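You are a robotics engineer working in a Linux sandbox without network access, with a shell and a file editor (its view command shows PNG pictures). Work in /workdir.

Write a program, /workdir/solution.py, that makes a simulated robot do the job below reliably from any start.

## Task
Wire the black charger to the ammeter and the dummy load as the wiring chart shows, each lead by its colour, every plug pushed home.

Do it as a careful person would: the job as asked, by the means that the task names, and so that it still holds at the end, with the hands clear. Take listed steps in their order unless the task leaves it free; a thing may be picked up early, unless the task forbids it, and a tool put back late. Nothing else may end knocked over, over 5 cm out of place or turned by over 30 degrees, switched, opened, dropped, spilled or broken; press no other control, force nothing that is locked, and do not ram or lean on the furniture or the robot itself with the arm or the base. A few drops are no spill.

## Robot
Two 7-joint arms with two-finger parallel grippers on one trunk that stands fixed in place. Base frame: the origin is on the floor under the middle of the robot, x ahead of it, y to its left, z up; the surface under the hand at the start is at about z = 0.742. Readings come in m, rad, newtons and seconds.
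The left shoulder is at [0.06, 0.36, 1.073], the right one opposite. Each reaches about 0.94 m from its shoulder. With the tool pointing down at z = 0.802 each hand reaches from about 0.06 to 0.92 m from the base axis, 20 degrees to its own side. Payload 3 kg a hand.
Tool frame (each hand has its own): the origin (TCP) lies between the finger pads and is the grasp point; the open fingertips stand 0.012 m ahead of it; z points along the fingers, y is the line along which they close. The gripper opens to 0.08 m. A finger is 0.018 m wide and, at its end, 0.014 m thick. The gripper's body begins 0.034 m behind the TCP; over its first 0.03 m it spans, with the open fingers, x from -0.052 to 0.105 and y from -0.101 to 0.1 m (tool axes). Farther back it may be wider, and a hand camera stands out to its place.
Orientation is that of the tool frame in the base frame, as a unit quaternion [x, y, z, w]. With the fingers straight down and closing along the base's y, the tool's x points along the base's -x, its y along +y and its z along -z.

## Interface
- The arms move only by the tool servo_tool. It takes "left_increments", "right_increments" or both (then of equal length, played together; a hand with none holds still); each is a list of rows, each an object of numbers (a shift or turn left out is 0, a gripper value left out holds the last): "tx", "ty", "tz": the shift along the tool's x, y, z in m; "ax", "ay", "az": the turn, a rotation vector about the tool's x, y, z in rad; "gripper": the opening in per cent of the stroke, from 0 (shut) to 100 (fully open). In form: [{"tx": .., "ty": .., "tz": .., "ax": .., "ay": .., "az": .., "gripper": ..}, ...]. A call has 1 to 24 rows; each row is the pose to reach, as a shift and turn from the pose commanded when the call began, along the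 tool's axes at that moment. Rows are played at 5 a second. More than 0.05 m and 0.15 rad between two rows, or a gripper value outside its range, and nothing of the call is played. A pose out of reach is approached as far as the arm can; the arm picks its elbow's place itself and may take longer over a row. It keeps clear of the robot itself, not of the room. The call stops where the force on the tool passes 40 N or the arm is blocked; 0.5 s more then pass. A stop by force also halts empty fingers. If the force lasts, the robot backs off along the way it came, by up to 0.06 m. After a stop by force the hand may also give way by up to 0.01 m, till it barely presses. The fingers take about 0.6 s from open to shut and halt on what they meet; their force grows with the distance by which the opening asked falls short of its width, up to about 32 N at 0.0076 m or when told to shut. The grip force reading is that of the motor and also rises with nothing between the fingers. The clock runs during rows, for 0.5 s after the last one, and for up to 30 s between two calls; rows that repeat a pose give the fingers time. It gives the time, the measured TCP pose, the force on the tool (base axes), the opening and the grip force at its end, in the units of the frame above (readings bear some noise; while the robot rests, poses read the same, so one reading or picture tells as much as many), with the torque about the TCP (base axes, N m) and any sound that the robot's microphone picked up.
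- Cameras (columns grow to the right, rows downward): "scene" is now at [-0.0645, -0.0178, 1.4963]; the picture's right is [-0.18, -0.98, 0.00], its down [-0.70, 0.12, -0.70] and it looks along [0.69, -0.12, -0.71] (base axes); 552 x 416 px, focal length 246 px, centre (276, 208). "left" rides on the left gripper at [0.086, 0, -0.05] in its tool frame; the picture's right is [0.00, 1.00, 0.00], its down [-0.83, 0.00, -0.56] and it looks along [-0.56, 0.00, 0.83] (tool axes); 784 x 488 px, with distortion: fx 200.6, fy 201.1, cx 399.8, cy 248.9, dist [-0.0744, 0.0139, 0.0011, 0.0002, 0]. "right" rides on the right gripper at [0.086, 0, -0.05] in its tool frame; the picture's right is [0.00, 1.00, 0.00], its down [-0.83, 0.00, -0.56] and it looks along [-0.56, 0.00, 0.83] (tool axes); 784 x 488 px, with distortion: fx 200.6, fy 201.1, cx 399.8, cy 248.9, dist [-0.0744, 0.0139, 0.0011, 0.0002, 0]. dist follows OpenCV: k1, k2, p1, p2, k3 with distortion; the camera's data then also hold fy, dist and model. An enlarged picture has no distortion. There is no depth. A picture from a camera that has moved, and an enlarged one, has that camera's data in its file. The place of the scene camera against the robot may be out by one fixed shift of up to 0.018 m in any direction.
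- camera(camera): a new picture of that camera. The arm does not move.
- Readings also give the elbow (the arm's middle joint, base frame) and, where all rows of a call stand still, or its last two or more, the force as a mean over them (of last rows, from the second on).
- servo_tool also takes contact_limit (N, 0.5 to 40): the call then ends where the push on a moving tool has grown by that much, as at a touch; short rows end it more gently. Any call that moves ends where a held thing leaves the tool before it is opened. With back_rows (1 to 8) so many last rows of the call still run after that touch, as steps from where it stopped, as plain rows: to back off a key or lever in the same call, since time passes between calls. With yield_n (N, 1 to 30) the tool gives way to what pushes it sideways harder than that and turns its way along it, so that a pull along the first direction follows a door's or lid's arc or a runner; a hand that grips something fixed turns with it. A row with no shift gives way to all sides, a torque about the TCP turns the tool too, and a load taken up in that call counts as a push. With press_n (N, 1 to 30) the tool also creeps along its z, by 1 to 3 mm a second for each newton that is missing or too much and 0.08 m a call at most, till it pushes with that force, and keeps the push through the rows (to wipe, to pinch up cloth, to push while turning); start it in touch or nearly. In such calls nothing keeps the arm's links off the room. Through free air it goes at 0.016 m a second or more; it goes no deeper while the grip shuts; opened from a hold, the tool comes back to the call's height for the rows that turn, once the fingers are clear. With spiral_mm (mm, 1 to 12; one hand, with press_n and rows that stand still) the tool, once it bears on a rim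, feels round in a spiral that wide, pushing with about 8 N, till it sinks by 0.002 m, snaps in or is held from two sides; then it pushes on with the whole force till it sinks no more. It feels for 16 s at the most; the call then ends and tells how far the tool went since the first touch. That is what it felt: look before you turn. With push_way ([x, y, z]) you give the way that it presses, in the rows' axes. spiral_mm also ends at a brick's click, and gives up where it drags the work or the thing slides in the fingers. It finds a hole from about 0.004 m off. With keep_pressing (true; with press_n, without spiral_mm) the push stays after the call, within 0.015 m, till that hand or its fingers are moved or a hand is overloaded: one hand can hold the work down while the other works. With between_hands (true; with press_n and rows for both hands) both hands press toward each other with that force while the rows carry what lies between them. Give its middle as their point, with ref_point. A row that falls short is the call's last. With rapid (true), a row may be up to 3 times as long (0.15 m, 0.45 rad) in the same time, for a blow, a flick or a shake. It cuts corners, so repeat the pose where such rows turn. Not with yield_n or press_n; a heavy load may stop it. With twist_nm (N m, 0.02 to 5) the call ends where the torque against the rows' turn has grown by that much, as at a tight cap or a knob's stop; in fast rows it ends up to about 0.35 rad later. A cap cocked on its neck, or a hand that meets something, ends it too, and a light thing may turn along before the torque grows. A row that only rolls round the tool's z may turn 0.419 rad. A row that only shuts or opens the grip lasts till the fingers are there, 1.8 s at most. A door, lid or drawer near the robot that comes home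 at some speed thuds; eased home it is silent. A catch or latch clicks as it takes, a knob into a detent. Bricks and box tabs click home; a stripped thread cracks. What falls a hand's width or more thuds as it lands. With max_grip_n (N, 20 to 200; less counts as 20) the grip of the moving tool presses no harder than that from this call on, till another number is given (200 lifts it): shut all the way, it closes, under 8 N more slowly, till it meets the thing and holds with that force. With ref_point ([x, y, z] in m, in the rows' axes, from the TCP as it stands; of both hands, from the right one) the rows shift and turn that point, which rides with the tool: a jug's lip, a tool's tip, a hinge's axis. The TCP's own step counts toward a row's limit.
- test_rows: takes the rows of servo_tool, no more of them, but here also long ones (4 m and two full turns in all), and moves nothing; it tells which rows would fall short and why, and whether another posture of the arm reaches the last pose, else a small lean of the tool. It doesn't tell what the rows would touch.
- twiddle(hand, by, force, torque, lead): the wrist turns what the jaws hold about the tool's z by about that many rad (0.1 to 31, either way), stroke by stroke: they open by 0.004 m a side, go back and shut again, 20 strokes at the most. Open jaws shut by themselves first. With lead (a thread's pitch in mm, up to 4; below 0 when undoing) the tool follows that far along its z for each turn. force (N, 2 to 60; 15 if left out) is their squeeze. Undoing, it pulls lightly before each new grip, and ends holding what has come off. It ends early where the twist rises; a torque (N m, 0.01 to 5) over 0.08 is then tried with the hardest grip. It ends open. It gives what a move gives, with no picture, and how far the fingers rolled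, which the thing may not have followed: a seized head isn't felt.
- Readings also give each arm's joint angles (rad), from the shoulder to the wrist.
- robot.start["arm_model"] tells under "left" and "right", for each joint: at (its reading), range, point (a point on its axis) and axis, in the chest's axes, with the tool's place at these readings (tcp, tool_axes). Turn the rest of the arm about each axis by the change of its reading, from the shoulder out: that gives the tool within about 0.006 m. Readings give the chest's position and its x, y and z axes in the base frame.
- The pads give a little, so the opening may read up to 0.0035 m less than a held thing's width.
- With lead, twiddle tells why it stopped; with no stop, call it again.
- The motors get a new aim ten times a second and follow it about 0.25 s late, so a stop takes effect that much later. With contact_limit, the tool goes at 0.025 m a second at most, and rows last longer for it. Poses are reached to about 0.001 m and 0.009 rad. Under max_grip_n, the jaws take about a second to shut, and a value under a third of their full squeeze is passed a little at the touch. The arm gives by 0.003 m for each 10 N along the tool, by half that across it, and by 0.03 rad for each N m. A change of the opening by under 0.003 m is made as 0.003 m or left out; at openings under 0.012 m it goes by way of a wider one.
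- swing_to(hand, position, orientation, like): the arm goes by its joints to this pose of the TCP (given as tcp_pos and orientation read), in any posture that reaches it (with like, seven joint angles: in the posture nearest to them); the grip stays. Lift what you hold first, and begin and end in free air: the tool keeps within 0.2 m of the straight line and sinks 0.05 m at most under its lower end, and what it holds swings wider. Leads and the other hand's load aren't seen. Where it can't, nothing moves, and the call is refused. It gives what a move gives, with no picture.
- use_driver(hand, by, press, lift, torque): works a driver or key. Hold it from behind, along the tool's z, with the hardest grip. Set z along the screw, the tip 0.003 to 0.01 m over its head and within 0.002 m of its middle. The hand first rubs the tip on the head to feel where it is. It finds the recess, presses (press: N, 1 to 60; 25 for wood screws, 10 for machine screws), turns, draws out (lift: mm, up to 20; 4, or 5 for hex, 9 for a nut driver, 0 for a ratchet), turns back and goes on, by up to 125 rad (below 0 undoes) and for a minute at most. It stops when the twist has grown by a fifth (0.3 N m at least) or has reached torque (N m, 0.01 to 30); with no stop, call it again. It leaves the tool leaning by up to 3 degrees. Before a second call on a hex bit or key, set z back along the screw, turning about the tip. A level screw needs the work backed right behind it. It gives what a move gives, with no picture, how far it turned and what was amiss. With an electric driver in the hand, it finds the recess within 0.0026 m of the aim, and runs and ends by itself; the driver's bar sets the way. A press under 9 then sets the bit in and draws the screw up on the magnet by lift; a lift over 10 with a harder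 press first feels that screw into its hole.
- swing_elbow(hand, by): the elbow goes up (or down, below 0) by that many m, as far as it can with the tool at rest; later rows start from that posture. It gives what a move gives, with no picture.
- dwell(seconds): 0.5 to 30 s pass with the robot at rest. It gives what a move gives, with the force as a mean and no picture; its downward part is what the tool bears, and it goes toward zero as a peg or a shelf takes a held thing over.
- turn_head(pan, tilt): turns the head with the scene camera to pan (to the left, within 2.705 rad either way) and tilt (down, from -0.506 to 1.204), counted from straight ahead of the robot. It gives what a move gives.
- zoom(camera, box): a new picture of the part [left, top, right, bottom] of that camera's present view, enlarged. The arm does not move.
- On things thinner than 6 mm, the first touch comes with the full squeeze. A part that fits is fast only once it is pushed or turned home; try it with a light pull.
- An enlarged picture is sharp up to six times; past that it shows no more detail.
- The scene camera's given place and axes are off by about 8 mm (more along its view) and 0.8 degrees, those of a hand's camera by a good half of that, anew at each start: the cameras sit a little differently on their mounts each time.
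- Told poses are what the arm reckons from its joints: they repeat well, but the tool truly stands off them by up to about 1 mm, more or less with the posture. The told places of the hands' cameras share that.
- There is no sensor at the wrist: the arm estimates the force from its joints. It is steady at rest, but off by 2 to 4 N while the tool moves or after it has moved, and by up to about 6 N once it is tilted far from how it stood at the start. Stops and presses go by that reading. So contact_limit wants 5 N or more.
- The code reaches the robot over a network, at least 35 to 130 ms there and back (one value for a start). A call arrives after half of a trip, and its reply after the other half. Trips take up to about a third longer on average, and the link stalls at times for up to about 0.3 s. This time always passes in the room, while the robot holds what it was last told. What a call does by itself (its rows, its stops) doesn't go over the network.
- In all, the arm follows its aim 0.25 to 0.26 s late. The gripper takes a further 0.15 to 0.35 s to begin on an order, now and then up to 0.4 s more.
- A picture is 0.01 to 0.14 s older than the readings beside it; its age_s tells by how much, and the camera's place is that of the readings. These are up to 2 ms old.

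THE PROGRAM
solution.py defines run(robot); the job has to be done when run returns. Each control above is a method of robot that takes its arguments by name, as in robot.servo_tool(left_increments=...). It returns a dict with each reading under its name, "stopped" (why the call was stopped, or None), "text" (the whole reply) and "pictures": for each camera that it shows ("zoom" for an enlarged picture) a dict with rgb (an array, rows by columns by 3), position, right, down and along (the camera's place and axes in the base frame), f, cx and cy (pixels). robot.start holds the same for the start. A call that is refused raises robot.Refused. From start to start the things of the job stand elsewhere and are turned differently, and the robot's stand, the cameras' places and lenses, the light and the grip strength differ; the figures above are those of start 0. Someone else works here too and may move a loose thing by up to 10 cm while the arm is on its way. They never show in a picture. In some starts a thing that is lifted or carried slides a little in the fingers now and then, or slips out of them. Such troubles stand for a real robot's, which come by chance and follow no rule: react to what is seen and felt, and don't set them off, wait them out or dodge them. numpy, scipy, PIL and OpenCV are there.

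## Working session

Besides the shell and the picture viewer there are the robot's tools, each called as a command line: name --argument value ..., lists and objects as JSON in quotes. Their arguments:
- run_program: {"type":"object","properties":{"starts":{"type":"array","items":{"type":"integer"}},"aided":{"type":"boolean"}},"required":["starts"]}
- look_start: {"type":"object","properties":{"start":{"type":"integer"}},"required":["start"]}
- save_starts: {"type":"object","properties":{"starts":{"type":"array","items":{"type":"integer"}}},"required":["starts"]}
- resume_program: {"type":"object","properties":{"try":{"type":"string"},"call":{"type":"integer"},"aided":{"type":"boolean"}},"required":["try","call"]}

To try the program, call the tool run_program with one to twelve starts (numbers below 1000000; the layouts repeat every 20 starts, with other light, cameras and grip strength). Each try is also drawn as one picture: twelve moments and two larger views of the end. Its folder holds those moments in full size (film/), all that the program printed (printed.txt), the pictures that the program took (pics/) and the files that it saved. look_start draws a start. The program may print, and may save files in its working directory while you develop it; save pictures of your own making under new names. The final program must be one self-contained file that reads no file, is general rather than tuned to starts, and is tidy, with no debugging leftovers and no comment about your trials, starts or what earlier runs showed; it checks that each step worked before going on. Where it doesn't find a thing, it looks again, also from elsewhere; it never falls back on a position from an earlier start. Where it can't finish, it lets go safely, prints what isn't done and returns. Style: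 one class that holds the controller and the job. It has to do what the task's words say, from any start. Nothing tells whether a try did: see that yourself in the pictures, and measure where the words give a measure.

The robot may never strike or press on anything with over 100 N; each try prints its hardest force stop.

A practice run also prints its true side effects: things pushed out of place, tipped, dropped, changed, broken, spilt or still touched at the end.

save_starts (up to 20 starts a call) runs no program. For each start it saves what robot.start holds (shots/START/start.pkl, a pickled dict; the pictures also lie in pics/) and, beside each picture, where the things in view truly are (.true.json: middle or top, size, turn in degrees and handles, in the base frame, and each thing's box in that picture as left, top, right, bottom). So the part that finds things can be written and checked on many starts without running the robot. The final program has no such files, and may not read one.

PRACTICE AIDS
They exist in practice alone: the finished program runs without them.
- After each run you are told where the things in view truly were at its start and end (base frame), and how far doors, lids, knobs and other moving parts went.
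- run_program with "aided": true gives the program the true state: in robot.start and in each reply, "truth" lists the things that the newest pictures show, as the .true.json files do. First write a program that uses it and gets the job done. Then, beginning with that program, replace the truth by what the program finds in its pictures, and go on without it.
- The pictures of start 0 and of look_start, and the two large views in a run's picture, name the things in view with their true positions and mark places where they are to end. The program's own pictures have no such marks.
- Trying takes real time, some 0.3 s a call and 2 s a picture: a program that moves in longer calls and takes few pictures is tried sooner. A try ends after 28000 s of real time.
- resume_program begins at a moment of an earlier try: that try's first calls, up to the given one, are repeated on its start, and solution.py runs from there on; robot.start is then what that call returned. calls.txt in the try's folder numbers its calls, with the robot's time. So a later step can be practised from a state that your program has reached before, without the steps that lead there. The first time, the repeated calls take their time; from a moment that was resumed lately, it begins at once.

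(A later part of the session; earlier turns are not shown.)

```bash
cd /workdir/dev; sed -n 1,420p p_job.py
```

```text
    # ------------------------------------------------------------------ survey

    def camera_pose(self, hand, at, yaw, tilt):
        """The tool's pose that puts the hand's camera at a point."""
        pose = np.array([*at, yaw, tilt, 0.0])
        return self.shifted(pose, -self.axes_of(pose) @ self.nominal_at[hand])

    def panel_line(self):
        """The x of the fixed panels and the y of the middle of the three cases."""
        return self.places["ammeter"][0], (self.places["charger"][1] + self.places["load"][1]) / 2

    def from_edge(self, point):
        """How far a point lies inside the free part of the bench, which ends at the front edge and at both sides."""
        x, y = self.panel_line()
        return min(point[0] - x + APRON, APRON_SIDE - abs(point[1] - y))

    def find_devices(self):
        for hand, x, y in (("right", 0.36, 0.0), ("right", 0.46, -0.12), ("left", 0.36, 0.16), ("left", 0.48, 0.24),
                           ("right", 0.28, 0.0)):
            self.travel(hand, self.camera_pose(hand, (x, y, TABLE + 0.30), 0, rad(15)), opening=0.08)
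            self.balance_white(self.picture(hand))
            view = self.close_up(hand, [(x + 0.3, y + dy, TABLE + SOCKET_HEIGHT) for dy in (-0.33, 0.33)], 0.03)
            for device in DEVICES:
                place = None if device in self.places else self.spot_device(view, device)
                if place is not None:
                    self.places[device] = place
            if len(self.places) == len(DEVICES):
                return
        raise Setback("not found: " + ", ".join(d for d in DEVICES if d not in self.places))

    def sight_rings(self, view, places, reach):
        """Where the free sockets of the devices at about the given places show in a picture."""
        sightings = []
        for device, place in places.items():
            yaw = place[3]
            for colour in DEVICES[device].sockets:
                near = self.socket(device, colour, place)
                ray = near - self.eye(view)[0]
                distance = np.linalg.norm(ray)
                if (device, colour) in self.seated or ray @ self.heading(yaw) < 0.45 * distance:
                    continue
                point, score = self.find_ring(view, near, yaw, reach)
                if score > 0.45:
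                    sightings.append(Rec(view=view, device=device, colour=colour, point=point, pixel=self.project(view, point),
                                         metres=distance / view.focal[0], error=0.0002 + 0.3 * distance / view.focal[0]))
        return sightings

    def adjust(self, sightings):
        """Fits the devices' places and the errors of the camera mounts to all sightings of the rings."""
        before = np.concatenate([self.mount[hand] for hand in HANDS] + [self.places[device] for device in DEVICES])
        prior = np.append(np.zeros(12), before[12:])
        spread = np.array(([0.004] * 3 + [0.01] * 3) * 2 + [0.03, 0.03, 0.002, 0.2] * 3)

        def unpack(z):
            x = prior + z * spread
            return dict(zip(HANDS, x[:12].reshape(2, 6))), dict(zip(DEVICES, x[12:].reshape(3, 4)))

        def residual(z):
            mounts, places = unpack(z)
            misses = [(self.project(s.view, self.socket(s.device, s.colour, places[s.device]), mounts[s.view.hand]) - s.pixel)
                      * s.metres / s.error for s in sightings]
            heights = [(place[2] - TABLE - SOCKET_HEIGHT) / 0.0007 for place in places.values()]
            return np.concatenate([*misses, heights, z])

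        self.mount, self.places = unpack(least_squares(residual, (before - prior) / spread, loss="soft_l1", max_nfev=25).x)

    def calibrate(self):
        """Each hand looks at the sockets from several sides, which gives their places and its camera's error."""
        sightings = []
        for hand, devices in (("right", ("ammeter", "load")), ("left", ("ammeter", "charger"))):
            x = min(self.places[device][0] for device in devices)
            y = np.mean([self.places[device][1] for device in devices])
            own = 0
            for back, aside, height, yaw, tilt in ((0.25, 0, 0.28, 0, 0), (0.14, 0.1, 0.2, -50, 0), (0.21, 0, 0.09, 0, 25),
                                                   (0.19, -0.1, 0.13, 35, 20), (0.13, 0, 0.2, 0, -15)):
                pose = self.camera_pose(hand, (x - back, y + SIDE[hand] * aside, TABLE + height), SIDE[hand] * rad(yaw), rad(tilt))
                while self.within_reach(hand, pose) is None or self.clearance(pose, 0.08) < 0.02:
                    pose = self.shifted(pose, [-0.02, SIDE[hand] * 0.015, 0.005])
                self.travel(hand, pose, opening=0.08)
                view = self.picture(hand)
                if not own:
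                    self.balance_white(view)
                seen = self.sight_rings(view, self.places, 0.014 if own < 12 else 0.008)
                own += len(seen)
                sightings += seen
                self.adjust(sightings)
            if own < 10:
                raise Setback(f"the {hand} camera saw too few sockets")

    def sight_charger(self, hand):
        """The loose charger's present place: roughly from its panel as a whole, and exactly from its free sockets."""
        place = self.places["charger"]
        view = self.close_up(hand, place[:3], 0.13)
        rough = self.spot_charger(view, place)
        if rough is not None and self.differ(rough, place):
            place = np.array([*rough[:2], place[2], rough[3]])
        seen = self.sight_rings(view, {"charger": place}, 0.008)
        spread = np.array([0.02, 0.02, 0, 0.02])

        def residual(z):
            misses = [(self.project(view, self.socket("charger", s.colour, place + z * spread)) - s.pixel) * s.metres / 0.0005
                      for s in seen]
            return np.concatenate([*misses, z])

        place = place + least_squares(residual, np.zeros(4), loss="soft_l1").x * spread
        if self.first_marks is None and seen:
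            self.first_marks = self.panel_marks(view, place)
        return place

    def differ(self, place, other):
        """Whether two places of a device lie farther apart than a picture can be wrong."""
        along, across, _ = np.abs((place - other)[:3] @ self.plug_axes(other[3]))
        return along > 0.004 or across > 0.002 or abs(place[3] - other[3]) > rad(1.5)

    def look_round(self, attempt=0):
        """Looks over the bench from above and lists the plugs that are still to be wired."""
        hand = self.watcher
        x, y = self.panel_line()
        back, aside, height = ((0.24, 0, 0.33), (0.2, 0.17, 0.29), (0.2, -0.17, 0.29), (0.3, 0, 0.29), (0.16, 0, 0.27))[attempt % 5]
        pose = self.camera_pose(hand, (x - back, y + aside + SIDE[hand] * 0.03, TABLE + height), 0, rad(-5))
        if self.within_reach(hand, pose) is None:
            hand = self.watcher = HANDS[1 - HANDS.index(hand)]
        self.park(HANDS[1 - HANDS.index(hand)])
        self.unwind(hand)
        self.travel(hand, pose, opening=0.08, step=0.048)
        self.places["charger"] = self.sight_charger(hand)
        corners = ((-0.31, -0.03), (-0.31, 0.34), (0.07, 0.4))
        halves = [self.close_up(hand, [(x + dx, y + side * dy, TABLE) for dx, dy in corners], 0.005) for side in (-1, 1)]
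        self.bench = self.whole_bench = self.top_view([self.picture(hand), *halves], (x - 0.1, y), (0.26, 0.5))
        for socket in sorted(self.seated, reverse=True):
            if self.came_out(*socket):
                self.seated.remove(socket)
        self.loose = [plug for colour in CHART if self.free_sockets(colour) for plug in self.likely_plugs(colour)]

    def came_out(self, device, colour):
        """Whether a socket that had its plug shows empty again. Black doesn't show against the charger's case,
        so there it counts whether more black plugs lie about than there should be."""
        if (device, colour) == ("charger", "black"):
            return sum(plug.doubt < 0.25 for plug in self.find_plugs(colour)) > len(self.free_sockets(colour))
        plug = self.seated_plug(device, colour)
        view = self.best_view(plug.at)
        return self.body_shows(view, plug) < 0.3 and self.find_ring(view, plug.at, plug.yaw, 0.005)[1] > 0.64

    def likely_plugs(self, colour):
        """The loose plugs of a lead: what shows now, and what was seen before and may be half hidden now."""
        found = self.find_plugs(colour)
        for plug in found:
            if plug.doubt > 0.25:
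                plug.doubt += 0.2 * sum(c == colour and np.linalg.norm(at - self.middle(plug)) < 0.012 for c, at in self.mirages)
        for old in [plug for plug in self.loose if plug.colour == colour]:
            same = [plug for plug in found if np.linalg.norm(self.middle(plug) - self.middle(old)) < 0.008]
            shows = self.body_shows(self.best_view(old.at), old)
            if not same and shows > 0.5:
                old.doubt, old.sure = max(old.doubt, 0.4), False
                found.append(old)
            elif same and old.sure and same[0].doubt > 0.25 and shows > 0.55:
                found = [old if plug is same[0] else plug for plug in found]
        return sorted((plug for plug in found if plug.doubt < 0.6), key=lambda p: p.doubt)[:len(self.free_sockets(colour))]

    def heaps(self, colour):
        """Stand-ins for plugs that can't be made out: the spots of the free bench where their colour lies thickest."""
        thickness = cv2.blur(self.bench.cover[colour], (15, 15))
        rows, cols = np.nonzero((thickness > 0.25) & (thickness >= cv2.dilate(thickness, np.ones((61, 61)))))
        spots = [self.bench.corner + [rows[k] / 1000, cols[k] / 1000, 0] for k in np.argsort(-thickness[rows, cols])]
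        known = [self.middle(plug) for plug in self.loose if plug.doubt < 0.25]
        return [Rec(colour=colour, at=at + [BODY / 2, 0, 0], yaw=0.0, doubt=1.0) for at in spots
                if self.from_edge(at) > 0.01 and self.nearest_case(at)[0] > 0.005
                and all(np.linalg.norm(at - other) > 0.025 for other in known)][:3]

    # ------------------------------------------------------------------ planning

    def grip_pose(self, plug, tilt, reverse=False):
        """The pose that grips a lying plug."""
        height = 0.012 * np.cos(tilt) + 0.009 * abs(np.sin(tilt)) + GRIP_LIFT
        back = BODY / 2 + (GRIP_BACK - BODY / 2) * tilt / rad(28) * (-1 if reverse else 1)
        at = plug.at - back * self.heading(plug.yaw)
        return np.array([at[0], at[1], TABLE + height, plug.yaw + np.pi * reverse, tilt, 0.0])

    def hold_of(self, plug, pose):
        """How a plug lies in the hand: how far its shoulder is ahead of and above the tool's middle when
        the plug is level, and the tilt that the tool then has."""
        offset = plug.at - pose[:3]
        return np.array([offset @ self.heading(pose[3]), offset[2], pose[4]])

    @staticmethod
    def holding_pose(hold, at, yaw, roll=0.0):
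        """The tool's pose that brings a held plug's shoulder level to a point."""
        offset = Rotation.from_euler("ZX", [yaw, roll]).apply([hold[0], 0, hold[1]])
        return np.array([*(at - offset), yaw, hold[2], roll])

    def seat_pose(self, hand, hold, socket, seated):
        """The pose at which a held plug is home, rolled as far as the neighbours require, and the hand's room there."""
        seats = [(None, -1.0)]
        for roll in rad(sorted(range(-39, 40, 3), key=abs)):
            pose = self.within_reach(hand, self.holding_pose(hold, self.socket(*socket), self.places[socket[0]][3], roll))
            if pose is not None and seats[-1][1] < 0.005:
                seats.append((pose, min(self.clearance(pose, 0.021, seated=seated - {socket}), 0.005)))
        return max(seats, key=lambda seat: seat[1] if seat[0] is None else seat[1] - 0.001 * abs(seat[0][5]))

    def finger_strips(self, pose, near, far):
        """Points of the bench under the fingertips, on both sides between two distances from their middle."""
        ticks = np.arange(near, far, 0.001)
        along, across = np.meshgrid(np.linspace(-0.012, 0.012, 13), np.r_[-ticks, ticks])
        tips = pose[:3] + 0.006 * self.axes_of(pose)[:, 2]
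        return tips + along[..., None] * self.heading(pose[3]) + across[..., None] * self.heading(pose[3] + np.pi / 2)

    def finger_clutter(self, pose, colour):
        """How far cables cover the open fingers' landing places, and how far other leads run between them."""
        return self.clutter(self.finger_strips(pose, 0.012, 0.029)) + 1.5 * self.clutter(self.finger_strips(pose, 0, 0.012), but=[colour])

    def threading(self, pose, colour):
        """How far leads that hang from a socket run between the open fingers. Such a lead doesn't lie flat, so
        the closing fingers would wedge it against the plug."""
        flat = [c for c in CHART if c == colour or len(self.free_sockets(c)) == 2]
        return self.clutter(self.finger_strips(pose, 0, 0.019), but=flat)

    def grip_fits(self, hand, plug, tilt, reverse=False, ignore=(), room=0.004):
        """The grip pose if the arm reaches it and the hand has room on its way down, else None."""
        pose = self.within_reach(hand, self.grip_pose(plug, tilt, reverse))
        if pose is None or self.cramp(hand, pose) > 1:
            return None
        descent = (self.shifted(pose, UP * z) for z in (0, 0.02, 0.04))
        return pose if all(self.clearance(step, GRIP_OPEN, (plug, *ignore)) >= room for step in descent) else None

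    def grips(self, plug, ignore=(), room=0.004):
        """All ways to take hold of a plug, whether or not it can then be wired."""
        for hand, reverse, tilt in product(HANDS, (False, True), rad(np.array([8, 25, -20]))):
            pose = self.grip_fits(hand, plug, tilt, reverse, ignore, room)
            if pose is not None:
                yield hand, tilt, reverse, pose

    def nearest_case(self, point):
        """The distance of a point from the nearest case, and that case's yaw."""
        return min((self.case_distance(device, point), place[3]) for device, place in self.places.items())

    def gap(self, plug, other):
        """The least distance between the axes of two plugs."""
        one, two = (self.along(p, np.linspace(-PIN, BODY + TAIL, 8)) for p in (plug, other))
        return np.linalg.norm(one[:, None] - two, axis=-1).min()

    @staticmethod
    def moved(plug, shift):
        return Rec(colour=plug.colour, at=plug.at + shift, yaw=plug.yaw)

    def in_the_way(self, spot, plug):
        """Whether a plug that is put on a spot lies where another one still has to be raked out."""
        for other in self.stuck:
            room, yaw = self.nearest_case(self.middle(other))
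            lane = [self.moved(other, -s * self.heading(yaw)) for s in np.arange(0, OPEN_GROUND - room + 0.01, 0.02)]
            if other is not plug and any(self.gap(spot, place) < 0.04 for place in lane):
                return True
        return False

    def seat_room(self, socket, seated):
        """The most room that either hand has at a socket."""
        holds = [np.array([GRIP_BACK, -0.008 - GRIP_LIFT, rad(tilt)]) for tilt in (27, 31)]
        return max(self.seat_pose(hand, hold, socket, seated)[1] for hold in holds for hand in HANDS)

    def obstructs(self, socket):
        """Whether a plug in this socket would cramp the hand at a free one, more so than the other way round."""
        for other in self.free_sockets():
            left = self.seat_room(other, self.seated | {socket}) if other != socket and other[0] == socket[0] else np.inf
            if left < 0.003 and left < min(self.seat_room(other, self.seated) - 0.0005, self.seat_room(socket, self.seated | {other})):
                return True
        return False

    def direct_moves(self, plug, devices, ignore=()):
        """The ways to take a plug from where it lies straight to a socket."""
        for device, hand in product(devices, HANDS):
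            for tilt in rad([27, 31, 22]):
                pose = self.grip_fits(hand, plug, tilt, ignore=ignore)
                if pose is None:
                    continue
                seat, room = self.seat_pose(hand, self.hold_of(plug, pose), (device, plug.colour), self.seated)
                if room > 0:
                    strain = max(self.stretch(hand, p)[0] for p in (pose, seat))
                    cost = (10 * max(strain - 0.64, 0) + 1.5 * self.cramp(hand, pose) + self.cramp(hand, seat)
                            + 0.3 * abs(pose[3] - seat[3]) + abs(seat[5]) + 3 * np.linalg.norm((seat - pose)[:3])
                            + 3 * self.finger_clutter(pose, plug.colour) + 4 * self.nearest_case(plug.at)[0] + 300 * max(0.003 - room, 0))
                    yield Rec(act=self.wire, plug=plug, hand=hand, tilt=tilt, reverse=False, device=device,
                              path=[pose, seat], cost=cost)
                if room > 0.003:
                    break

    def staging_moves(self, plug, devices):
        """The ways to lay a plug down elsewhere so that it can be wired from there."""
        x, y = self.panel_line()
        anchors = [self.socket(*key) for key in self.seated if key[1] == plug.colour]
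        grips = list(self.grips(plug))
        spots = []
        for back, aside, yaw in product(np.arange(0.08, 0.22, 0.02), np.arange(-0.3, 0.31, 0.03), rad(np.arange(-66, 67, 22))):
            spot = Rec(colour=plug.colour, at=np.array([x - back, y + aside, TABLE + PLUG_HALF]), yaw=yaw)
            if grips and np.linalg.norm(spot.at - plug.at) > 0.03 and all(np.linalg.norm(spot.at - at) < LEAD_REACH for at in anchors):
                spot.cost = (8 * self.clutter_round(spot.at, yaw) + 2 * np.linalg.norm(spot.at - plug.at)
                             + 0.1 * abs(self.wrap(yaw - plug.yaw)) + 0.05 * abs(yaw) + 0.05 * self.random.random())
                spots.append(spot)
        count = 0
        for spot in sorted(spots, key=lambda s: s.cost)[:300]:
            for hand, tilt, reverse, pose in [] if self.in_the_way(spot, plug) else grips:
                down = self.grip_fits(hand, spot, tilt, reverse, ignore=(plug,), room=0.008)
                if down is not None and abs(down[3] - pose[3]) < rad(200):
                    if any(self.stretch(m.hand, m.path[0])[0] < 0.675 and self.cramp(m.hand, m.path[0]) < 0.4
                           for m in self.direct_moves(spot, devices, ignore=(plug,))):
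                        count += 1
                        yield Rec(act=self.relay, plug=plug, hand=hand, tilt=tilt, reverse=reverse, path=[pose, down],
                                  cost=spot.cost + 3 * self.finger_clutter(pose, plug.colour))
                    break
            if count >= 4:
                return

    def rake_entry(self, hand, plug, point, way, yaw, wanted):
        """Where the shut fingertips can come down beyond a point, as near to the wanted gap as there is room for.
        Gives the poses of the descent and the gap, or None."""
        for gap, tilt in product(np.arange(wanted, 0.001, -0.002), rad(np.array([12, 20, 27, 33]))):
            heel = 0.012 * np.sin(tilt) + 0.009 * np.cos(tilt) * (way @ self.heading(yaw))
            at = point - (gap + 0.014 * abs(way @ self.heading(yaw + np.pi / 2))) * way - heel * self.heading(yaw)
            height = 0.012 * np.cos(tilt) + 0.009 * np.sin(tilt) + 0.001
            start = self.within_reach(hand, np.array([at[0], at[1], TABLE + height, yaw, tilt, 0]))
            if start is None or self.cramp(hand, start) > 1 or self.clearance(start, 0, (plug,)) < 0.0015:
                continue
            descent = [self.shifted(start, 0.015 * UP - s * self.axes_of(start)[:, 2]) for s in (0.05, 0.033, 0.017, 0)]
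            if all(self.clearance(pose, 0, (plug,)) > 0.0015 for pose in descent):
                return [descent[0], descent[-1], start], gap
        return None

    def rakes(self, plug, cable, way, yaw):
        """The ways to set the shut fingers behind a plug or its cable, so as to shove it along a way."""
        handles = [(self.along(plug, back), self.heading(plug.yaw), gap) for back, gap in ((0.023, 0.016), (0.046, 0.01))]
        handles += [(b, b - a, 0.01) for a, b in zip(cable[:5], cable[1:])]
        for hand, (point, line, wanted) in product(HANDS, handles):
            entry = self.rake_entry(hand, plug, point, way, yaw, wanted) if abs(way @ line) < 0.82 * np.linalg.norm(line) else None
            if entry is not None:
                descent, gap = entry
                slack = max(np.linalg.norm(point - plug.at) - 0.03, 0)
                ground = descent[-1][:3] + np.mgrid[-0.008:0.009:0.002, -0.014:0.015:0.002, 0:1].reshape(3, -1).T
                yield Rec(act=self.rake, hand=hand, descent=descent, idle=gap - 0.5 * wanted + 0.6 * slack,
                          cost=3 * slack + 0.6 * (1 - gap / wanted) + self.clutter(ground))

    def pinches(self, colour, point, yaw):
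        """The ways to bring the open fingers down round a cable that lies on the bench."""
        for hand, tilt, _, pose in self.grips(Rec(at=point + BODY / 2 * self.heading(yaw), yaw=yaw)):
            clutter = self.clutter(self.finger_strips(pose, 0.006, 0.025)) + self.clutter(self.finger_strips(pose, 0, 0.006), [colour])
            yield Rec(act=self.draw, hand=hand, descent=[self.shifted(pose, z * UP) for z in (0.045, 0.012, 0.0005 - GRIP_LIFT)], idle=0,
                      cost=8 * clutter + 10 * self.threading(pose, colour) + 0.3 * abs(tilt) + 0.3 * self.cramp(hand, pose))

    def best_shift(self, plug, way):
        """How far a plug is best moved along a way to be gripped there: the cost, the length, and the plug that
        it would run into, if any. None if no length will do."""
        others = [other for other in self.loose if other is not plug]
        shifts = []
        for length in np.arange(0.03 if plug.doubt < 1 else 0.06, 0.155, 0.015):
            spot = self.moved(plug, length * way)
            if self.from_edge(spot.at) > 0.05 and next(self.grips(spot, self.loose, 0.012), None):
                lane = [self.moved(plug, s * way) for s in np.arange(0.015, length, 0.015)]
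                blocker = next((other for other in others if self.gap(spot, other) < 0.04
                                or any(self.gap(place, other) < min(0.022, self.gap(plug, other) - 0.002) for place in lane)), None)
                cost = 2 * length + 0.5 * self.in_the_way(spot, plug) + 3 * self.clutter_round(spot.at, spot.yaw, but=[plug.colour])
                shifts.append((cost + (blocker is not None), length, blocker))
        return min(shifts, key=lambda shift: shift[0], default=None)

    def shifting_moves(self, plug):
        """The ways to shove a plug, or draw it by its cable, to where it can be gripped. A shove would take a
        close neighbour along, and isn't risked on something that may be no plug at all."""
        yaw = self.nearest_case(self.middle(plug))[1]
        others = [other for other in self.loose if other is not plug]
        crowded = any(self.gap(plug, other) < 0.025 for other in others)
        spared = [(self.middle(other), 0.03) for other in others]
        spared += [(point, 0.015) for other in others if other.colour == plug.colour for point in self.trace_cable(other)]
        cable = self.trace_cable(plug)
        pinches = [((a + b) / 2 - plug.at, pinch) for a, b in zip(cable, cable[1:])
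                   for pinch in self.pinches(plug.colour, (a + b) / 2, np.arctan2(*(a - b)[1::-1]))]
        for turn in rad(np.array([180, 155, 205, 130, 230, 90, 270, 45, 315, 0])):
            way = self.heading(yaw + turn)
            shift = self.best_shift(plug, way)
            if shift is None:
                continue
            cost, length, blocker = shift
            pulls = [Rec(**dict(vars(pinch), cost=pinch.cost + 0.1 + 3 * np.linalg.norm(np.cross(line, way))))
                     for line, pinch in pinches if line @ way > 0.4 * np.linalg.norm(line)]
            rakes = self.rakes(plug, cable, way, yaw) if plug.doubt < 1 else ()
            for move in [*pulls, *(Rec(**dict(vars(rake), cost=rake.cost + 2 * crowded)) for rake in rakes)]:
                hand, start = move.hand, move.descent[-1]
                end = self.shifted(start, (move.idle + length) * way)
                lane = self.between([start, end], 0.015, 1)
                if (self.from_edge(end) > (0.04 if move.act == self.rake else -0.02) and self.at_ease(hand, end)
                        and all(self.clearance(pose, 0, self.loose) > 0.0015 for pose in lane)):
                    sweeps = any(np.linalg.norm((pose[:3] - point)[:2]) < near for pose in lane for point, near in spared)
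                    swept = np.linspace(start[:3], end[:3], 80)[:, None] + np.outer([-0.012, 0, 0.012], np.cross(UP, way))
                    move.plug, move.path, move.blocker = plug, [start, end], blocker
                    move.cost += (cost + 0.15 * abs(turn - np.pi) + 0.7 * sweeps + self.stretch(hand, start)[0] + plug.doubt
                                  + 90 * (move.idle + length) * self.clutter(swept, but=[plug.colour, "unseen"])
                                  + 0.25 * self.setbacks_at(plug) * self.random.random())
                    yield move

    def fetching_moves(self, plug):
        """The ways to lift a lead whose free end hangs over the bench's edge and lay it back. The plug is its seated end."""
        crossing = self.edge_crossing(plug.colour)
        tail = self.along(plug, BODY + TAIL)
        for move in self.pinches(plug.colour, *crossing) if crossing else ():
            start = move.descent[-1]
            length = np.linalg.norm(start[:3] - tail)
            high = np.array([*(tail + length * np.array([-0.1, 0, 0.85])), *start[3:]])
            for side in (-1, 1):
                down = self.raised(self.shifted(high, length * np.array([-0.3, 0.55 * side, 0])), TABLE + 0.025)
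                if self.at_ease(move.hand, down) and self.clearance(down, 0) > 0.01:
                    path = [start, self.raised(0.75 * start + 0.25 * high, TABLE + 0.11), high, self.raised(down, TABLE + 0.12), down]
                    yield Rec(act=self.draw, plug=plug, hand=move.hand, descent=move.descent, path=path,
                              cost=move.cost + 4 * self.clutter_round(down[:3], down[3]) + self.stretch(move.hand, high)[0]
                              + 10 * max(0.12 - self.from_edge(down), 0))

    def towing_moves(self, plug, lifted, far, down):
        """The ways for the right hand to take a plug, draw it far to the right while something that lies on its
        lead is lifted, and lay it down again. Both places are counted from the middle of the bench."""
        x, y = self.panel_line()
        spots = [Rec(at=np.array([x - back, y - aside, TABLE + PLUG_HALF]), yaw=rad(-110)) for back, aside in ((0.2, far), (0.16, down))]
        for hand, tilt, reverse, pose in self.grips(plug):
            path = [pose] + [self.within_reach(hand, self.grip_pose(spot, tilt, reverse)) for spot in spots]
            if hand == "right" and all(step is not None for step in path):
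                yield Rec(act=self.tow, plug=plug, hand=hand, tilt=tilt, reverse=reverse, path=path, lifted=lifted,
                          cost=10 * plug.at[0] + abs(pose[3] - path[1][3]) / 5 + 3 * self.finger_clutter(pose, plug.colour))
```

```bash
cd /workdir/dev; sed -n 420,880p p_job.py
```

```text
                          cost=10 * plug.at[0] + abs(pose[3] - path[1][3]) / 5 + 3 * self.finger_clutter(pose, plug.colour))

    def setbacks_at(self, plug):
        return sum(colour == plug.colour and np.linalg.norm(at - plug.at) < 0.015 for colour, at in self.failures)

    def setbacks_with(self, colour):
        return sum(c == colour for c, _ in self.failures)

    def trial_path(self, move):
        """The poses that the arm has to reach for a move."""
        if move.act in (self.rake, self.draw):
            return [*move.descent, *move.path[1:]]
        path = [self.shifted(pose, s * (UP - self.heading(pose[3]))) for pose in move.path for s in (0.06, 0, 0.06)]
        view = self.viewpoint(move.hand, move.plug, move.path[0][3])
        return [path[0] if view is None else view, *path[1:-1]]

    def best_move(self, kind, plugs, patience, **wishes):
        """The cheapest move of a kind that the arm can follow, leaving out plugs at which too many have failed."""
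        moves = [move for plug in plugs if self.setbacks_at(plug) < patience for move in kind(plug, **wishes)]
        for move in sorted(moves, key=lambda m: m.cost + 0.3 * self.setbacks_at(m.plug))[:8]:
            self.park(HANDS[1 - HANDS.index(move.hand)])
            if self.arm_follows(move.hand, self.trial_path(move)):
                return move
        return None

    def gripping_move(self, plugs, devices):
        """Takes a plug straight to a socket if that can be done, else to a better spot."""
        return (self.best_move(self.direct_moves, plugs, 2, devices=devices)
                or self.best_move(self.staging_moves, plugs, 3, devices=devices))

    def freeing_move(self, plugs):
        """Shifts a plug into the open, or first lays aside another that is in the way of that."""
        move = self.best_move(self.shifting_moves, plugs, 7)
        if move and move.blocker:
            devices = [device for device, _ in self.free_sockets(move.blocker.colour)]
            return self.best_move(self.staging_moves, [move.blocker], 2, devices=devices) or move
        return move

    def releasing_move(self):
        """Draws a lead out from under the nut spinner or the charger, if one lies there."""
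        handle = self.find_handle()
        for colour in CHART:
            plugs = [plug for plug in self.loose if plug.colour == colour and self.setbacks_with(colour) < 8]
            move = None
            if self.runs_under_handle(colour, handle):
                move = self.best_move(self.towing_moves, plugs, 3, lifted=partial(self.handle_lifted, handle), far=0.13, down=0.1)
            if not move and self.runs_under_charger(colour):
                move = self.best_move(self.towing_moves, plugs, 3, lifted=self.charger_tipped, far=0.43, down=0.21)
            if move:
                return move
        return None

    def next_move(self):
        """While no plugs stand in the way, all loose ones are brought into the open. Then they are wired lead by
        lead, from the panels toward the robot. A plug at the bench's edge goes before its twin, which would pull it off."""
        def room(plug):
            return self.nearest_case(self.middle(plug))[0]

        move = self.releasing_move()
        if move:
            return move
        for device, colour in sorted(self.seated):
            if self.free_sockets(colour) and not any(plug.colour == colour and plug.doubt < 0.4 for plug in self.loose):
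                move = self.best_move(self.fetching_moves, [self.seated_plug(device, colour)], 3)
                if move:
                    return move
        self.stuck = [plug for plug in self.loose if not next(self.grips(plug, self.loose), None)]
        covered = [plug for plug in self.loose if self.covered and self.gap(plug, self.covered) < 0.006]
        self.covered = None
        for plug in covered + sorted(self.stuck, key=room, reverse=True):
            move = self.freeing_move([plug])
            if move:
                return move
        usable = [socket for socket in self.free_sockets() if self.seat_room(socket, self.seated) > 0]
        harmless = [socket for socket in usable if not self.obstructs(socket)]
        leads = {plug.colour: [p for p in self.loose if p.colour == plug.colour] for plug in self.loose}
        order = sorted(leads, key=lambda c: (min(p.doubt for p in leads[c]) > 0.35, len(self.free_sockets(c)),
                                             min(map(room, leads[c]))))
        for sockets, patience in ((harmless, 5), (harmless, 10), (usable, 20)):
            for colour in order:
                devices = [device for device, c in sockets if c == colour]
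                if devices and self.setbacks_with(colour) < patience:
                    at_edge = [plug for plug in leads[colour] if self.from_edge(self.middle(plug)) < 0.055]
                    move = (self.gripping_move(at_edge, devices) or self.gripping_move(leads[colour], devices)
                            or self.freeing_move(leads[colour]))
                    if move:
                        return move
        missing = [colour for colour in CHART if len(leads.get(colour, ())) < len(self.free_sockets(colour))]
        return self.freeing_move([heap for colour in missing for heap in self.heaps(colour)[:1 + self.setbacks_with(colour) // 3]])

    # ------------------------------------------------------------------ handling

    def viewpoint(self, hand, plug, yaw):
        """The pose for a close picture of a plug from above, or None."""
        pose = self.camera_pose(hand, self.middle(plug) + 0.17 * UP, yaw, rad(-5))
        for _ in range(12):
            if self.within_reach(hand, pose) is not None and self.clearance(pose, GRIP_OPEN) > 0.015:
                return self.within_reach(hand, pose)
            pose = self.shifted(pose, [-0.015, SIDE[hand] * 0.008, 0.003])
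        return None

    def landing(self, plug, pose):
        """How far along a plug the fingers come down so as to miss the cables; from there they slide to the grip."""
        def cost(offset):
            path = [self.shifted(pose, s * self.heading(plug.yaw)) for s in np.linspace(0, offset, 4)]
            if min(self.clearance(p, GRIP_OPEN, (plug,)) for p in path) < 0.002:
                return np.inf
            chance = 0.03 * self.setbacks_at(plug) * self.random.random()
            return (self.finger_clutter(path[-1], plug.colour) + 3 * self.threading(path[-1], plug.colour)
                    + (0.6 if offset < 0 else 1.2) * abs(offset) + chance)

        return min(np.arange(-8, 8) * 0.005, key=cost)

    def inspect(self, hand, plug, yaw, tolerance):
        """Corrects a plug's place from a close picture; it is a setback if the plug is farther off than a tolerance."""
        middle, pose = self.middle(plug), self.viewpoint(hand, plug, yaw)
        if pose is None:
            raise Setback(f"there is no view of the {plug.colour} plug from above")
        self.travel(hand, pose, opening=GRIP_OPEN)
        view = self.close_up(hand, middle, 0.06)
        self.bench = self.top_view([view], middle, (0.075, 0.075))
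        near = [p for p in self.find_plugs(plug.colour) if p.doubt < 0.55 and np.linalg.norm(self.middle(p) - middle) < 0.025]
        seen = self.refine_plug(view, near[0]) if near else None
        if seen is None:
            self.mirages.append((plug.colour, middle))
            self.loose = [other for other in self.loose if other is not plug]
            raise Setback(f"no {plug.colour} plug lies where one seemed to be")
        off = np.linalg.norm(seen.at - plug.at)
        plug.at, plug.yaw, plug.doubt, plug.sure = seen.at, seen.yaw, min(plug.doubt, 0.2), True
        if off > tolerance:
            raise Setback(f"the {plug.colour} plug doesn't lie as it was seen")

    def pick(self, move):
        """Looks at the plug once more from close by, grips it and tells how it lies in the hand."""
        hand, plug = move.hand, move.plug
        self.watcher = hand
        self.inspect(hand, plug, move.path[0][3], 0.015)
        pose = self.grip_fits(hand, plug, move.tilt, move.reverse, room=0.0015)
        if pose is None:
            raise Setback(f"there is no room to grip the {plug.colour} plug")
        offset = self.landing(plug, pose)
        down = self.shifted(pose, offset * self.heading(plug.yaw))
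        patience = 2 if self.threading(down, plug.colour) > 0.07 else 1 if self.finger_clutter(down, plug.colour) > 0.22 else 0
        if self.setbacks_at(plug) < patience and self.setbacks_with(plug.colour) < 4 * patience:
            self.covered = plug
            raise Setback(f"other leads lie over the {plug.colour} plug")
        self.travel(hand, self.shifted(down, UP * 0.045))
        self.move(hand, self.shifted(down, UP * 0.018), step=0.02)
        self.settle(hand, self.shifted(down, UP * 0.018))
        if self.move(hand, down, step=0.004, touch=7):
            if self.here(hand)[2] > pose[2] + 0.003:
                raise Setback(f"something is in the way of the fingers at the {plug.colour} plug")
            pose = self.raised(pose, max(pose[2], self.here(hand)[2] + 0.0005))
        if np.abs(self.here(hand) - pose)[:3].max() > 0.001:
            self.move(hand, pose, step=0.005, touch=8)
        stopped = self.grip(hand, 0)
        pinches_cable = self.opening(hand) > ON_EDGES and self.finger_clutter(pose, plug.colour) > 0.12
        if stopped or pinches_cable or not self.holds_plug(hand):
            raise Setback(f"the fingers didn't close on the {plug.colour} plug")
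        self.loose = [other for other in self.loose if other is not plug]
        hold = self.hold_of(plug, self.here(hand))
        self.back_out(hand, plug)
        return hold

    def back_out(self, hand, plug):
        """Draws a gripped plug backward along the bench, so that a cable lying across it slides off over the pin."""
        path = [self.shifted(self.here(hand), 0.003 * UP)]
        for _ in range(5):
            pose = self.shifted(path[-1], 0.0005 * UP - 0.01 * self.heading(plug.yaw))
            tail = self.along(plug, BODY + TAIL + 0.01 * len(path))
            if self.clearance(pose, 0.013) < 0.003 or self.within_reach(hand, pose) is None or self.nearest_case(tail)[0] < 0.01:
                break
            path.append(pose)
        self.move(hand, *path, touch=7)

    def holds_plug(self, hand):
        return 0.0105 < self.opening(hand) < 0.0175 and self.reading[hand + "_grasp_force"] > 10

    def carry(self, hand, goal):
        now = self.here(hand)
        path = self.route(now, goal, 0.013)
        if self.move(hand, self.raised(now, min(now[2] + 0.02, path[0][2])), *path, step=0.022, touch=14):
            raise Setback("a cable is caught")
        if not self.holds_plug(hand):
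            raise Setback("the plug slipped out of the fingers")

    def measure_hold(self, hand, colour, hold):
        """A carried plug may have slid in the fingers, so its lie is read off a close picture. None if that is unclear."""
        at, axes = self.held_plug(self.tool(hand), hold)
        view = self.close_up(hand, at + axes @ [CHAMFER - BODY, 0, 0], 0.013)
        seen, score = self.read_hold(view, hold)
        if score < 1.2 or not self.tail_shows(view, colour, seen):
            return None
        if abs(seen[2] - hold[2]) > rad(14) or abs(seen[0] - GRIP_BACK) > 0.009:
            raise Setback("the plug has slid too far in the fingers")
        return seen

    def lift_clear(self, hand, opening):
        """Lifts a hand slowly, so that cables slide off the fingers. While one holds on, the hand goes down
        again and tries it turned."""
        self.snagged.add(hand)
        low = self.here(hand)
        with suppress(Setback):
            for turn, width in ((0, opening), (70, 0.06), (-70, 0)):
                if turn:
                    self.move(hand, np.array([low[0] - 0.03, low[1], TABLE + 0.135, low[3] + rad(turn), 0, 0]), step=0.02, touch=14)
                if not self.move(hand, self.raised(self.here(hand), max(low[2], TABLE + 0.2)), step=0.02, opening=width, touch=10):
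                    return

    def let_go(self, hand):
        """Opens the fingers, draws them off along their own line and lifts them."""
        self.grip(hand, 0.022)
        clear = self.shifted(self.here(hand), -0.035 * self.tool(hand)[1][:, 2])
        with suppress(Setback):
            self.move(hand, clear, self.shifted(clear, [-0.015, 0, 0.03]), step=0.018, touch=12)
        self.lift_clear(hand, 0.06)

    def lay_down(self, hand, pose):
        self.carry(hand, self.shifted(pose, UP * 0.015))
        self.move(hand, pose, step=0.004, touch=6)
        self.let_go(hand)

    def relay(self, move):
        self.pick(move)
        self.lay_down(move.hand, move.path[1])

    def push_home(self, hand, seat, rest):
        """Finds the socket and pushes harder and harder till the plug snaps home, or till it is plain that the
        case gives way instead. Pushing a little downward too helps to keep a loose case in its place."""
        ahead = self.heading(seat[3])

        def depth():
            return (self.here(hand) - seat)[:3] @ ahead

        self.feel_in(hand, ahead)
        entered = 0.002 - PIN < depth() < 0.001 and np.linalg.norm(np.cross((self.here(hand) - seat)[:3], ahead)) < 0.006
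        deepest = min(depth() + 0.011, 0.008)
        for forward, down in ((12, 0), (22, 2), (29, 4), (31, 7), (33, 9), (34, 10), (35, 10)):
            if self.snapped() or not entered or depth() > deepest or (forward > 25 and depth() < -0.009):
                break
            self.lean(hand, forward * ahead - down * UP, rest)
        home = self.snapped()
        self.ease(hand, rest)
        if entered and not home and abs(depth()) < 0.0025:
            before = depth()
            self.lean(hand, -8 * ahead, rest)
            home = before - depth() < 0.001
            self.ease(hand, rest)
        return home

    def follow_charger(self, hand):
        """Notes where the charger now stands if it has shifted; it is a setback if it has gone far."""
        before, seen = self.places["charger"], self.sight_charger(hand)
        if self.differ(seen, before):
            self.places["charger"] = seen
        if np.linalg.norm((seen - before)[:2]) > 0.025:
            raise Setback("the charger has been moved")

    def wire(self, move):
        hand, socket = move.hand, (move.device, move.plug.colour)
        hold = self.pick(move)
        ready = self.shifted(move.path[1], 0.06 * (UP - self.heading(move.path[1][3])))
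        self.carry(hand, ready)
        for again in (False, True):
            if move.device == "charger":
                self.follow_charger(hand)
            seen = self.measure_hold(hand, move.plug.colour, hold)
            if seen is not None:
                hold = seen
            elif again:
                break
            seat, room = self.seat_pose(hand, hold, socket, self.seated)
            if room < -0.0015:
                raise Setback(f"the hand has no room at the {socket[1]} socket of the {socket[0]}")
            ahead = self.heading(seat[3])
            before = self.shifted(seat, -(PIN + 0.005) * ahead)
            self.move(hand, self.shifted(before, -0.015 * ahead + 0.01 * UP), self.shifted(before, -0.012 * ahead), step=0.018)
            self.move(hand, before, step=0.004, touch=10)
            self.settle(hand, before)
            home = self.push_home(hand, seat, self.force(hand))
            if move.device == "charger":
                self.places["charger"][:3] += np.clip((self.here(hand) - seat)[:3] @ ahead - 0.001, 0, 0.012) * ahead
            if home:
                self.seated.add(socket)
                self.failures = [failure for failure in self.failures if failure[0] != socket[1]]
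                self.let_go(hand)
                return
            self.move(hand, self.shifted(self.here(hand), -0.025 * ahead), step=0.005)
            self.move(hand, ready, step=0.018)
        raise Setback(f"the {socket[1]} plug didn't go into the {socket[0]}")

    def reach_down(self, move, opening):
        """Brings the fingertips down to the bench for shifting a plug; tells whether they met something on the way."""
        hand, plug, (above, near, start) = move.hand, move.plug, move.descent
        self.watcher = hand
        unsure = any(plug is other for other in self.loose) and plug.doubt > 0.35 and not plug.sure and not self.setbacks_at(plug)
        self.failures.append((plug.colour, plug.at))
        if unsure:
            self.inspect(hand, plug, start[3], 0.005)
        self.travel(hand, above, opening=opening)
        if self.move(hand, near, step=0.006, touch=8):
            self.move(hand, above, step=0.015)
            raise Setback(f"something is in the way of the fingers at the {plug.colour} lead")
        self.settle(hand, near)
        return self.move(hand, start, step=0.003, touch=6) and self.here(hand)[2] > start[2] + 0.002

    def rake(self, move):
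        hand, (start, end) = move.hand, move.path
        way = (end - start)[:3] / np.linalg.norm((end - start)[:3])
        if self.reach_down(move, 0):
            further = self.shifted(start, 0.01 * way)
            self.move(hand, self.raised(further, self.here(hand)[2] + 0.001), step=0.005, touch=12)
            self.move(hand, further, step=0.003, touch=6)
        self.move(hand, self.raised(end, max(end[2], self.here(hand)[2] + 0.0005)), step=0.005, touch=12)
        self.move(hand, self.shifted(self.here(hand), 0.003 * UP - 0.025 * way), step=0.01, touch=8)
        self.lift_clear(hand, 0)

    def draw(self, move):
        """Pinches a cable and draws it along a path, as far as it follows easily."""
        hand = move.hand
        self.reach_down(move, PINCH_OPEN)
        if self.grip(hand, 0) or not 0.001 < self.opening(hand) < 0.0055:
            raise Setback(f"the fingers didn't close on the {move.plug.colour} cable")
        self.move(hand, self.shifted(self.here(hand), 0.005 * UP), step=0.005)
        for pose in move.path[1:]:
            self.move(hand, self.shifted(pose, 0.005 * UP), step=0.01, touch=7)
        self.let_go(hand)

    def tow(self, move):
        """Draws a lead out from under something, which the other hand lifts meanwhile."""
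        self.pick(move)
        self.failures.append((move.plug.colour, move.plug.at))
        far = self.raised(move.path[1], TABLE + 0.08)
        self.move("right", self.between([self.raised(self.here("right"), far[2]), far], 0.05, np.inf)[0], step=0.02, touch=6)
        with move.lifted():
            held = self.move("right", far, step=0.02, touch=7)
        self.park("left")
        if held:
            raise Setback(f"the {move.plug.colour} lead is still held fast")
        self.lay_down("right", self.bare_spot("right", move.path[2]))

    def come_down(self, hand, pose, opening, what):
        """Brings a hand straight down to a pose, while the other one stays where it is."""
        above = self.shifted(pose, 0.05 * UP)
        self.move(hand, *self.route(self.here(hand), above, opening), opening=opening)
        if self.move(hand, pose, step=0.01, touch=7):
            self.move(hand, above)
            raise Setback(f"something is in the way beside the {what}")
        return above

    @contextmanager
    def handle_lifted(self, handle):
        """The left hand lifts the nut spinner a little by its handle, and then sets it down where it lay."""
        pose = np.array([*(handle.at + 0.01 * self.heading(handle.yaw) + 0.006 * UP), handle.yaw, 0, 0])
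        if not self.at_ease("left", pose) or self.clearance(pose, 0.05) < 0.005:
            raise Setback("the nut spinner is out of reach")
        above = self.come_down("left", pose, 0.05, "nut spinner")
        try:
            if self.grip("left", 0) or abs(self.opening("left") - 2 * HANDLE_RADIUS) > 0.01:
                raise Setback("the fingers didn't close on the nut spinner")
            self.move("left", self.shifted(pose, 0.025 * UP), step=0.006)
            yield
        finally:
            self.move("left", self.shifted(pose, -0.003 * UP), step=0.004, touch=6)
            self.grip("left", 0.05)
            self.move("left", above, step=0.015)

    @contextmanager
    def charger_tipped(self):
        """A finger pad of the open left hand presses on the top of the charger's side and lifts it onto its
        right feet, since a lead may be hooked round a left one. Then it sets the charger down again."""
        place, (width, depth, height) = self.places["charger"], DEVICES["charger"].size
        ahead, left = self.heading(place[3]), self.heading(place[3] + np.pi / 2)
        corner = np.array([*place[:2], TABLE + height - 0.012, place[3], 0, rad(-16)])
        corner = self.shifted(corner, (width / 2 + 0.015) * left - self.axes_of(corner) @ [0, 0.04, 0.012])
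        poses = (self.within_reach("left", self.shifted(corner, along * ahead)) for along in np.arange(depth / 2, 0.03, -0.01))
        beside = next((pose for pose in poses if pose is not None), None)
        if beside is None:
            raise Setback("the charger's side is out of reach")
        above = self.come_down("left", beside, 0.08, "charger")
        rest = self.force("left")
        self.move("left", self.shifted(beside, -0.012 * left), step=0.003, touch=5)
        for _ in range(10):
            if (self.force("left") - rest) @ left < 10:
                self.lean("left", -14 * left, rest)
        low = self.here("left")
        try:
            for _ in range(8):
                if (low - self.here("left"))[:3] @ left < 0.0065:
                    self.nudge("left", 0.0032 * UP - 0.002 * left, (0.35, 0.7, 1, 1))
            yield
        finally:
            self.move("left", low, step=0.002)
            self.move("left", beside, above, step=0.01)

    def bare_spot(self, hand, near):
        """A level pose for laying a plug down, near a given one, where the bench was barest at the last look."""
        self.bench = self.whole_bench

        def cost(pose):
            return (8 * self.clutter_round(pose[:3] + GRIP_BACK * self.heading(pose[3]), pose[3]) + self.cramp(hand, pose)
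                    + 2 * np.linalg.norm((pose - near)[:2]) + 0.1 * self.random.random())

        spots = sorted((np.array([self.panel_line()[0] - back, near[1] + aside, TABLE + 0.019, *near[3:5], 0.0])
                        for back, aside in product(np.arange(0.12, 0.23, 0.02), np.arange(-0.09, 0.091, 0.03))), key=cost)
        return next((spot for spot in spots[:20] if self.arm_follows(hand, [self.raised(spot, self.here(hand)[2]), spot])), spots[0])

    def recover(self):
        """Puts down whatever a hand still holds and lifts both hands clear."""
        for hand in HANDS:
            now = self.here(hand)
            if 0.002 < self.opening(hand) < 0.02 and now[2] > TABLE + 0.025:
                spot = self.bare_spot(hand, now)
                with suppress(*self.troubles):
                    self.move(hand, self.raised(spot, now[2]), step=0.02, touch=12)
                with suppress(*self.troubles):
                    self.move(hand, self.raised(self.here(hand), spot[2]) * [1, 1, 1, 1, 1, 0], step=0.004, touch=6)
            elif hand not in self.snagged and (now[2] > TABLE + 0.16 or now[2] > TABLE + 0.1 and self.opening(hand) > 0.025):
                continue
            with suppress(*self.troubles):
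                self.let_go(hand)

    def work(self):
        """Looks, makes the best move and looks again, till all plugs show in their sockets or nothing helps."""
        looks = 0
        for _ in range(50):
            move = None
            try:
                self.look_round(looks)
                if not self.free_sockets():
                    return
                move = self.next_move()
                looks = 0 if move else looks + 1
                if move:
                    move.act(move)
            except self.troubles as trouble:
                print("Trying again:", trouble)
                if move:
                    self.failures.append((move.plug.colour, move.plug.at))
                else:
                    looks += 1
                self.recover()
            if looks > 6:
                return

    def run(self):
        try:
            self.find_devices()
            self.calibrate()
            self.work()
        except self.troubles as trouble:
            print("Giving up:", trouble)
        for hand in HANDS:
            with suppress(*self.troubles):
                self.park(hand)
        for device, colour in self.free_sockets():
            print(f"Not done: the {colour} lead isn't plugged into the {device}.")
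```

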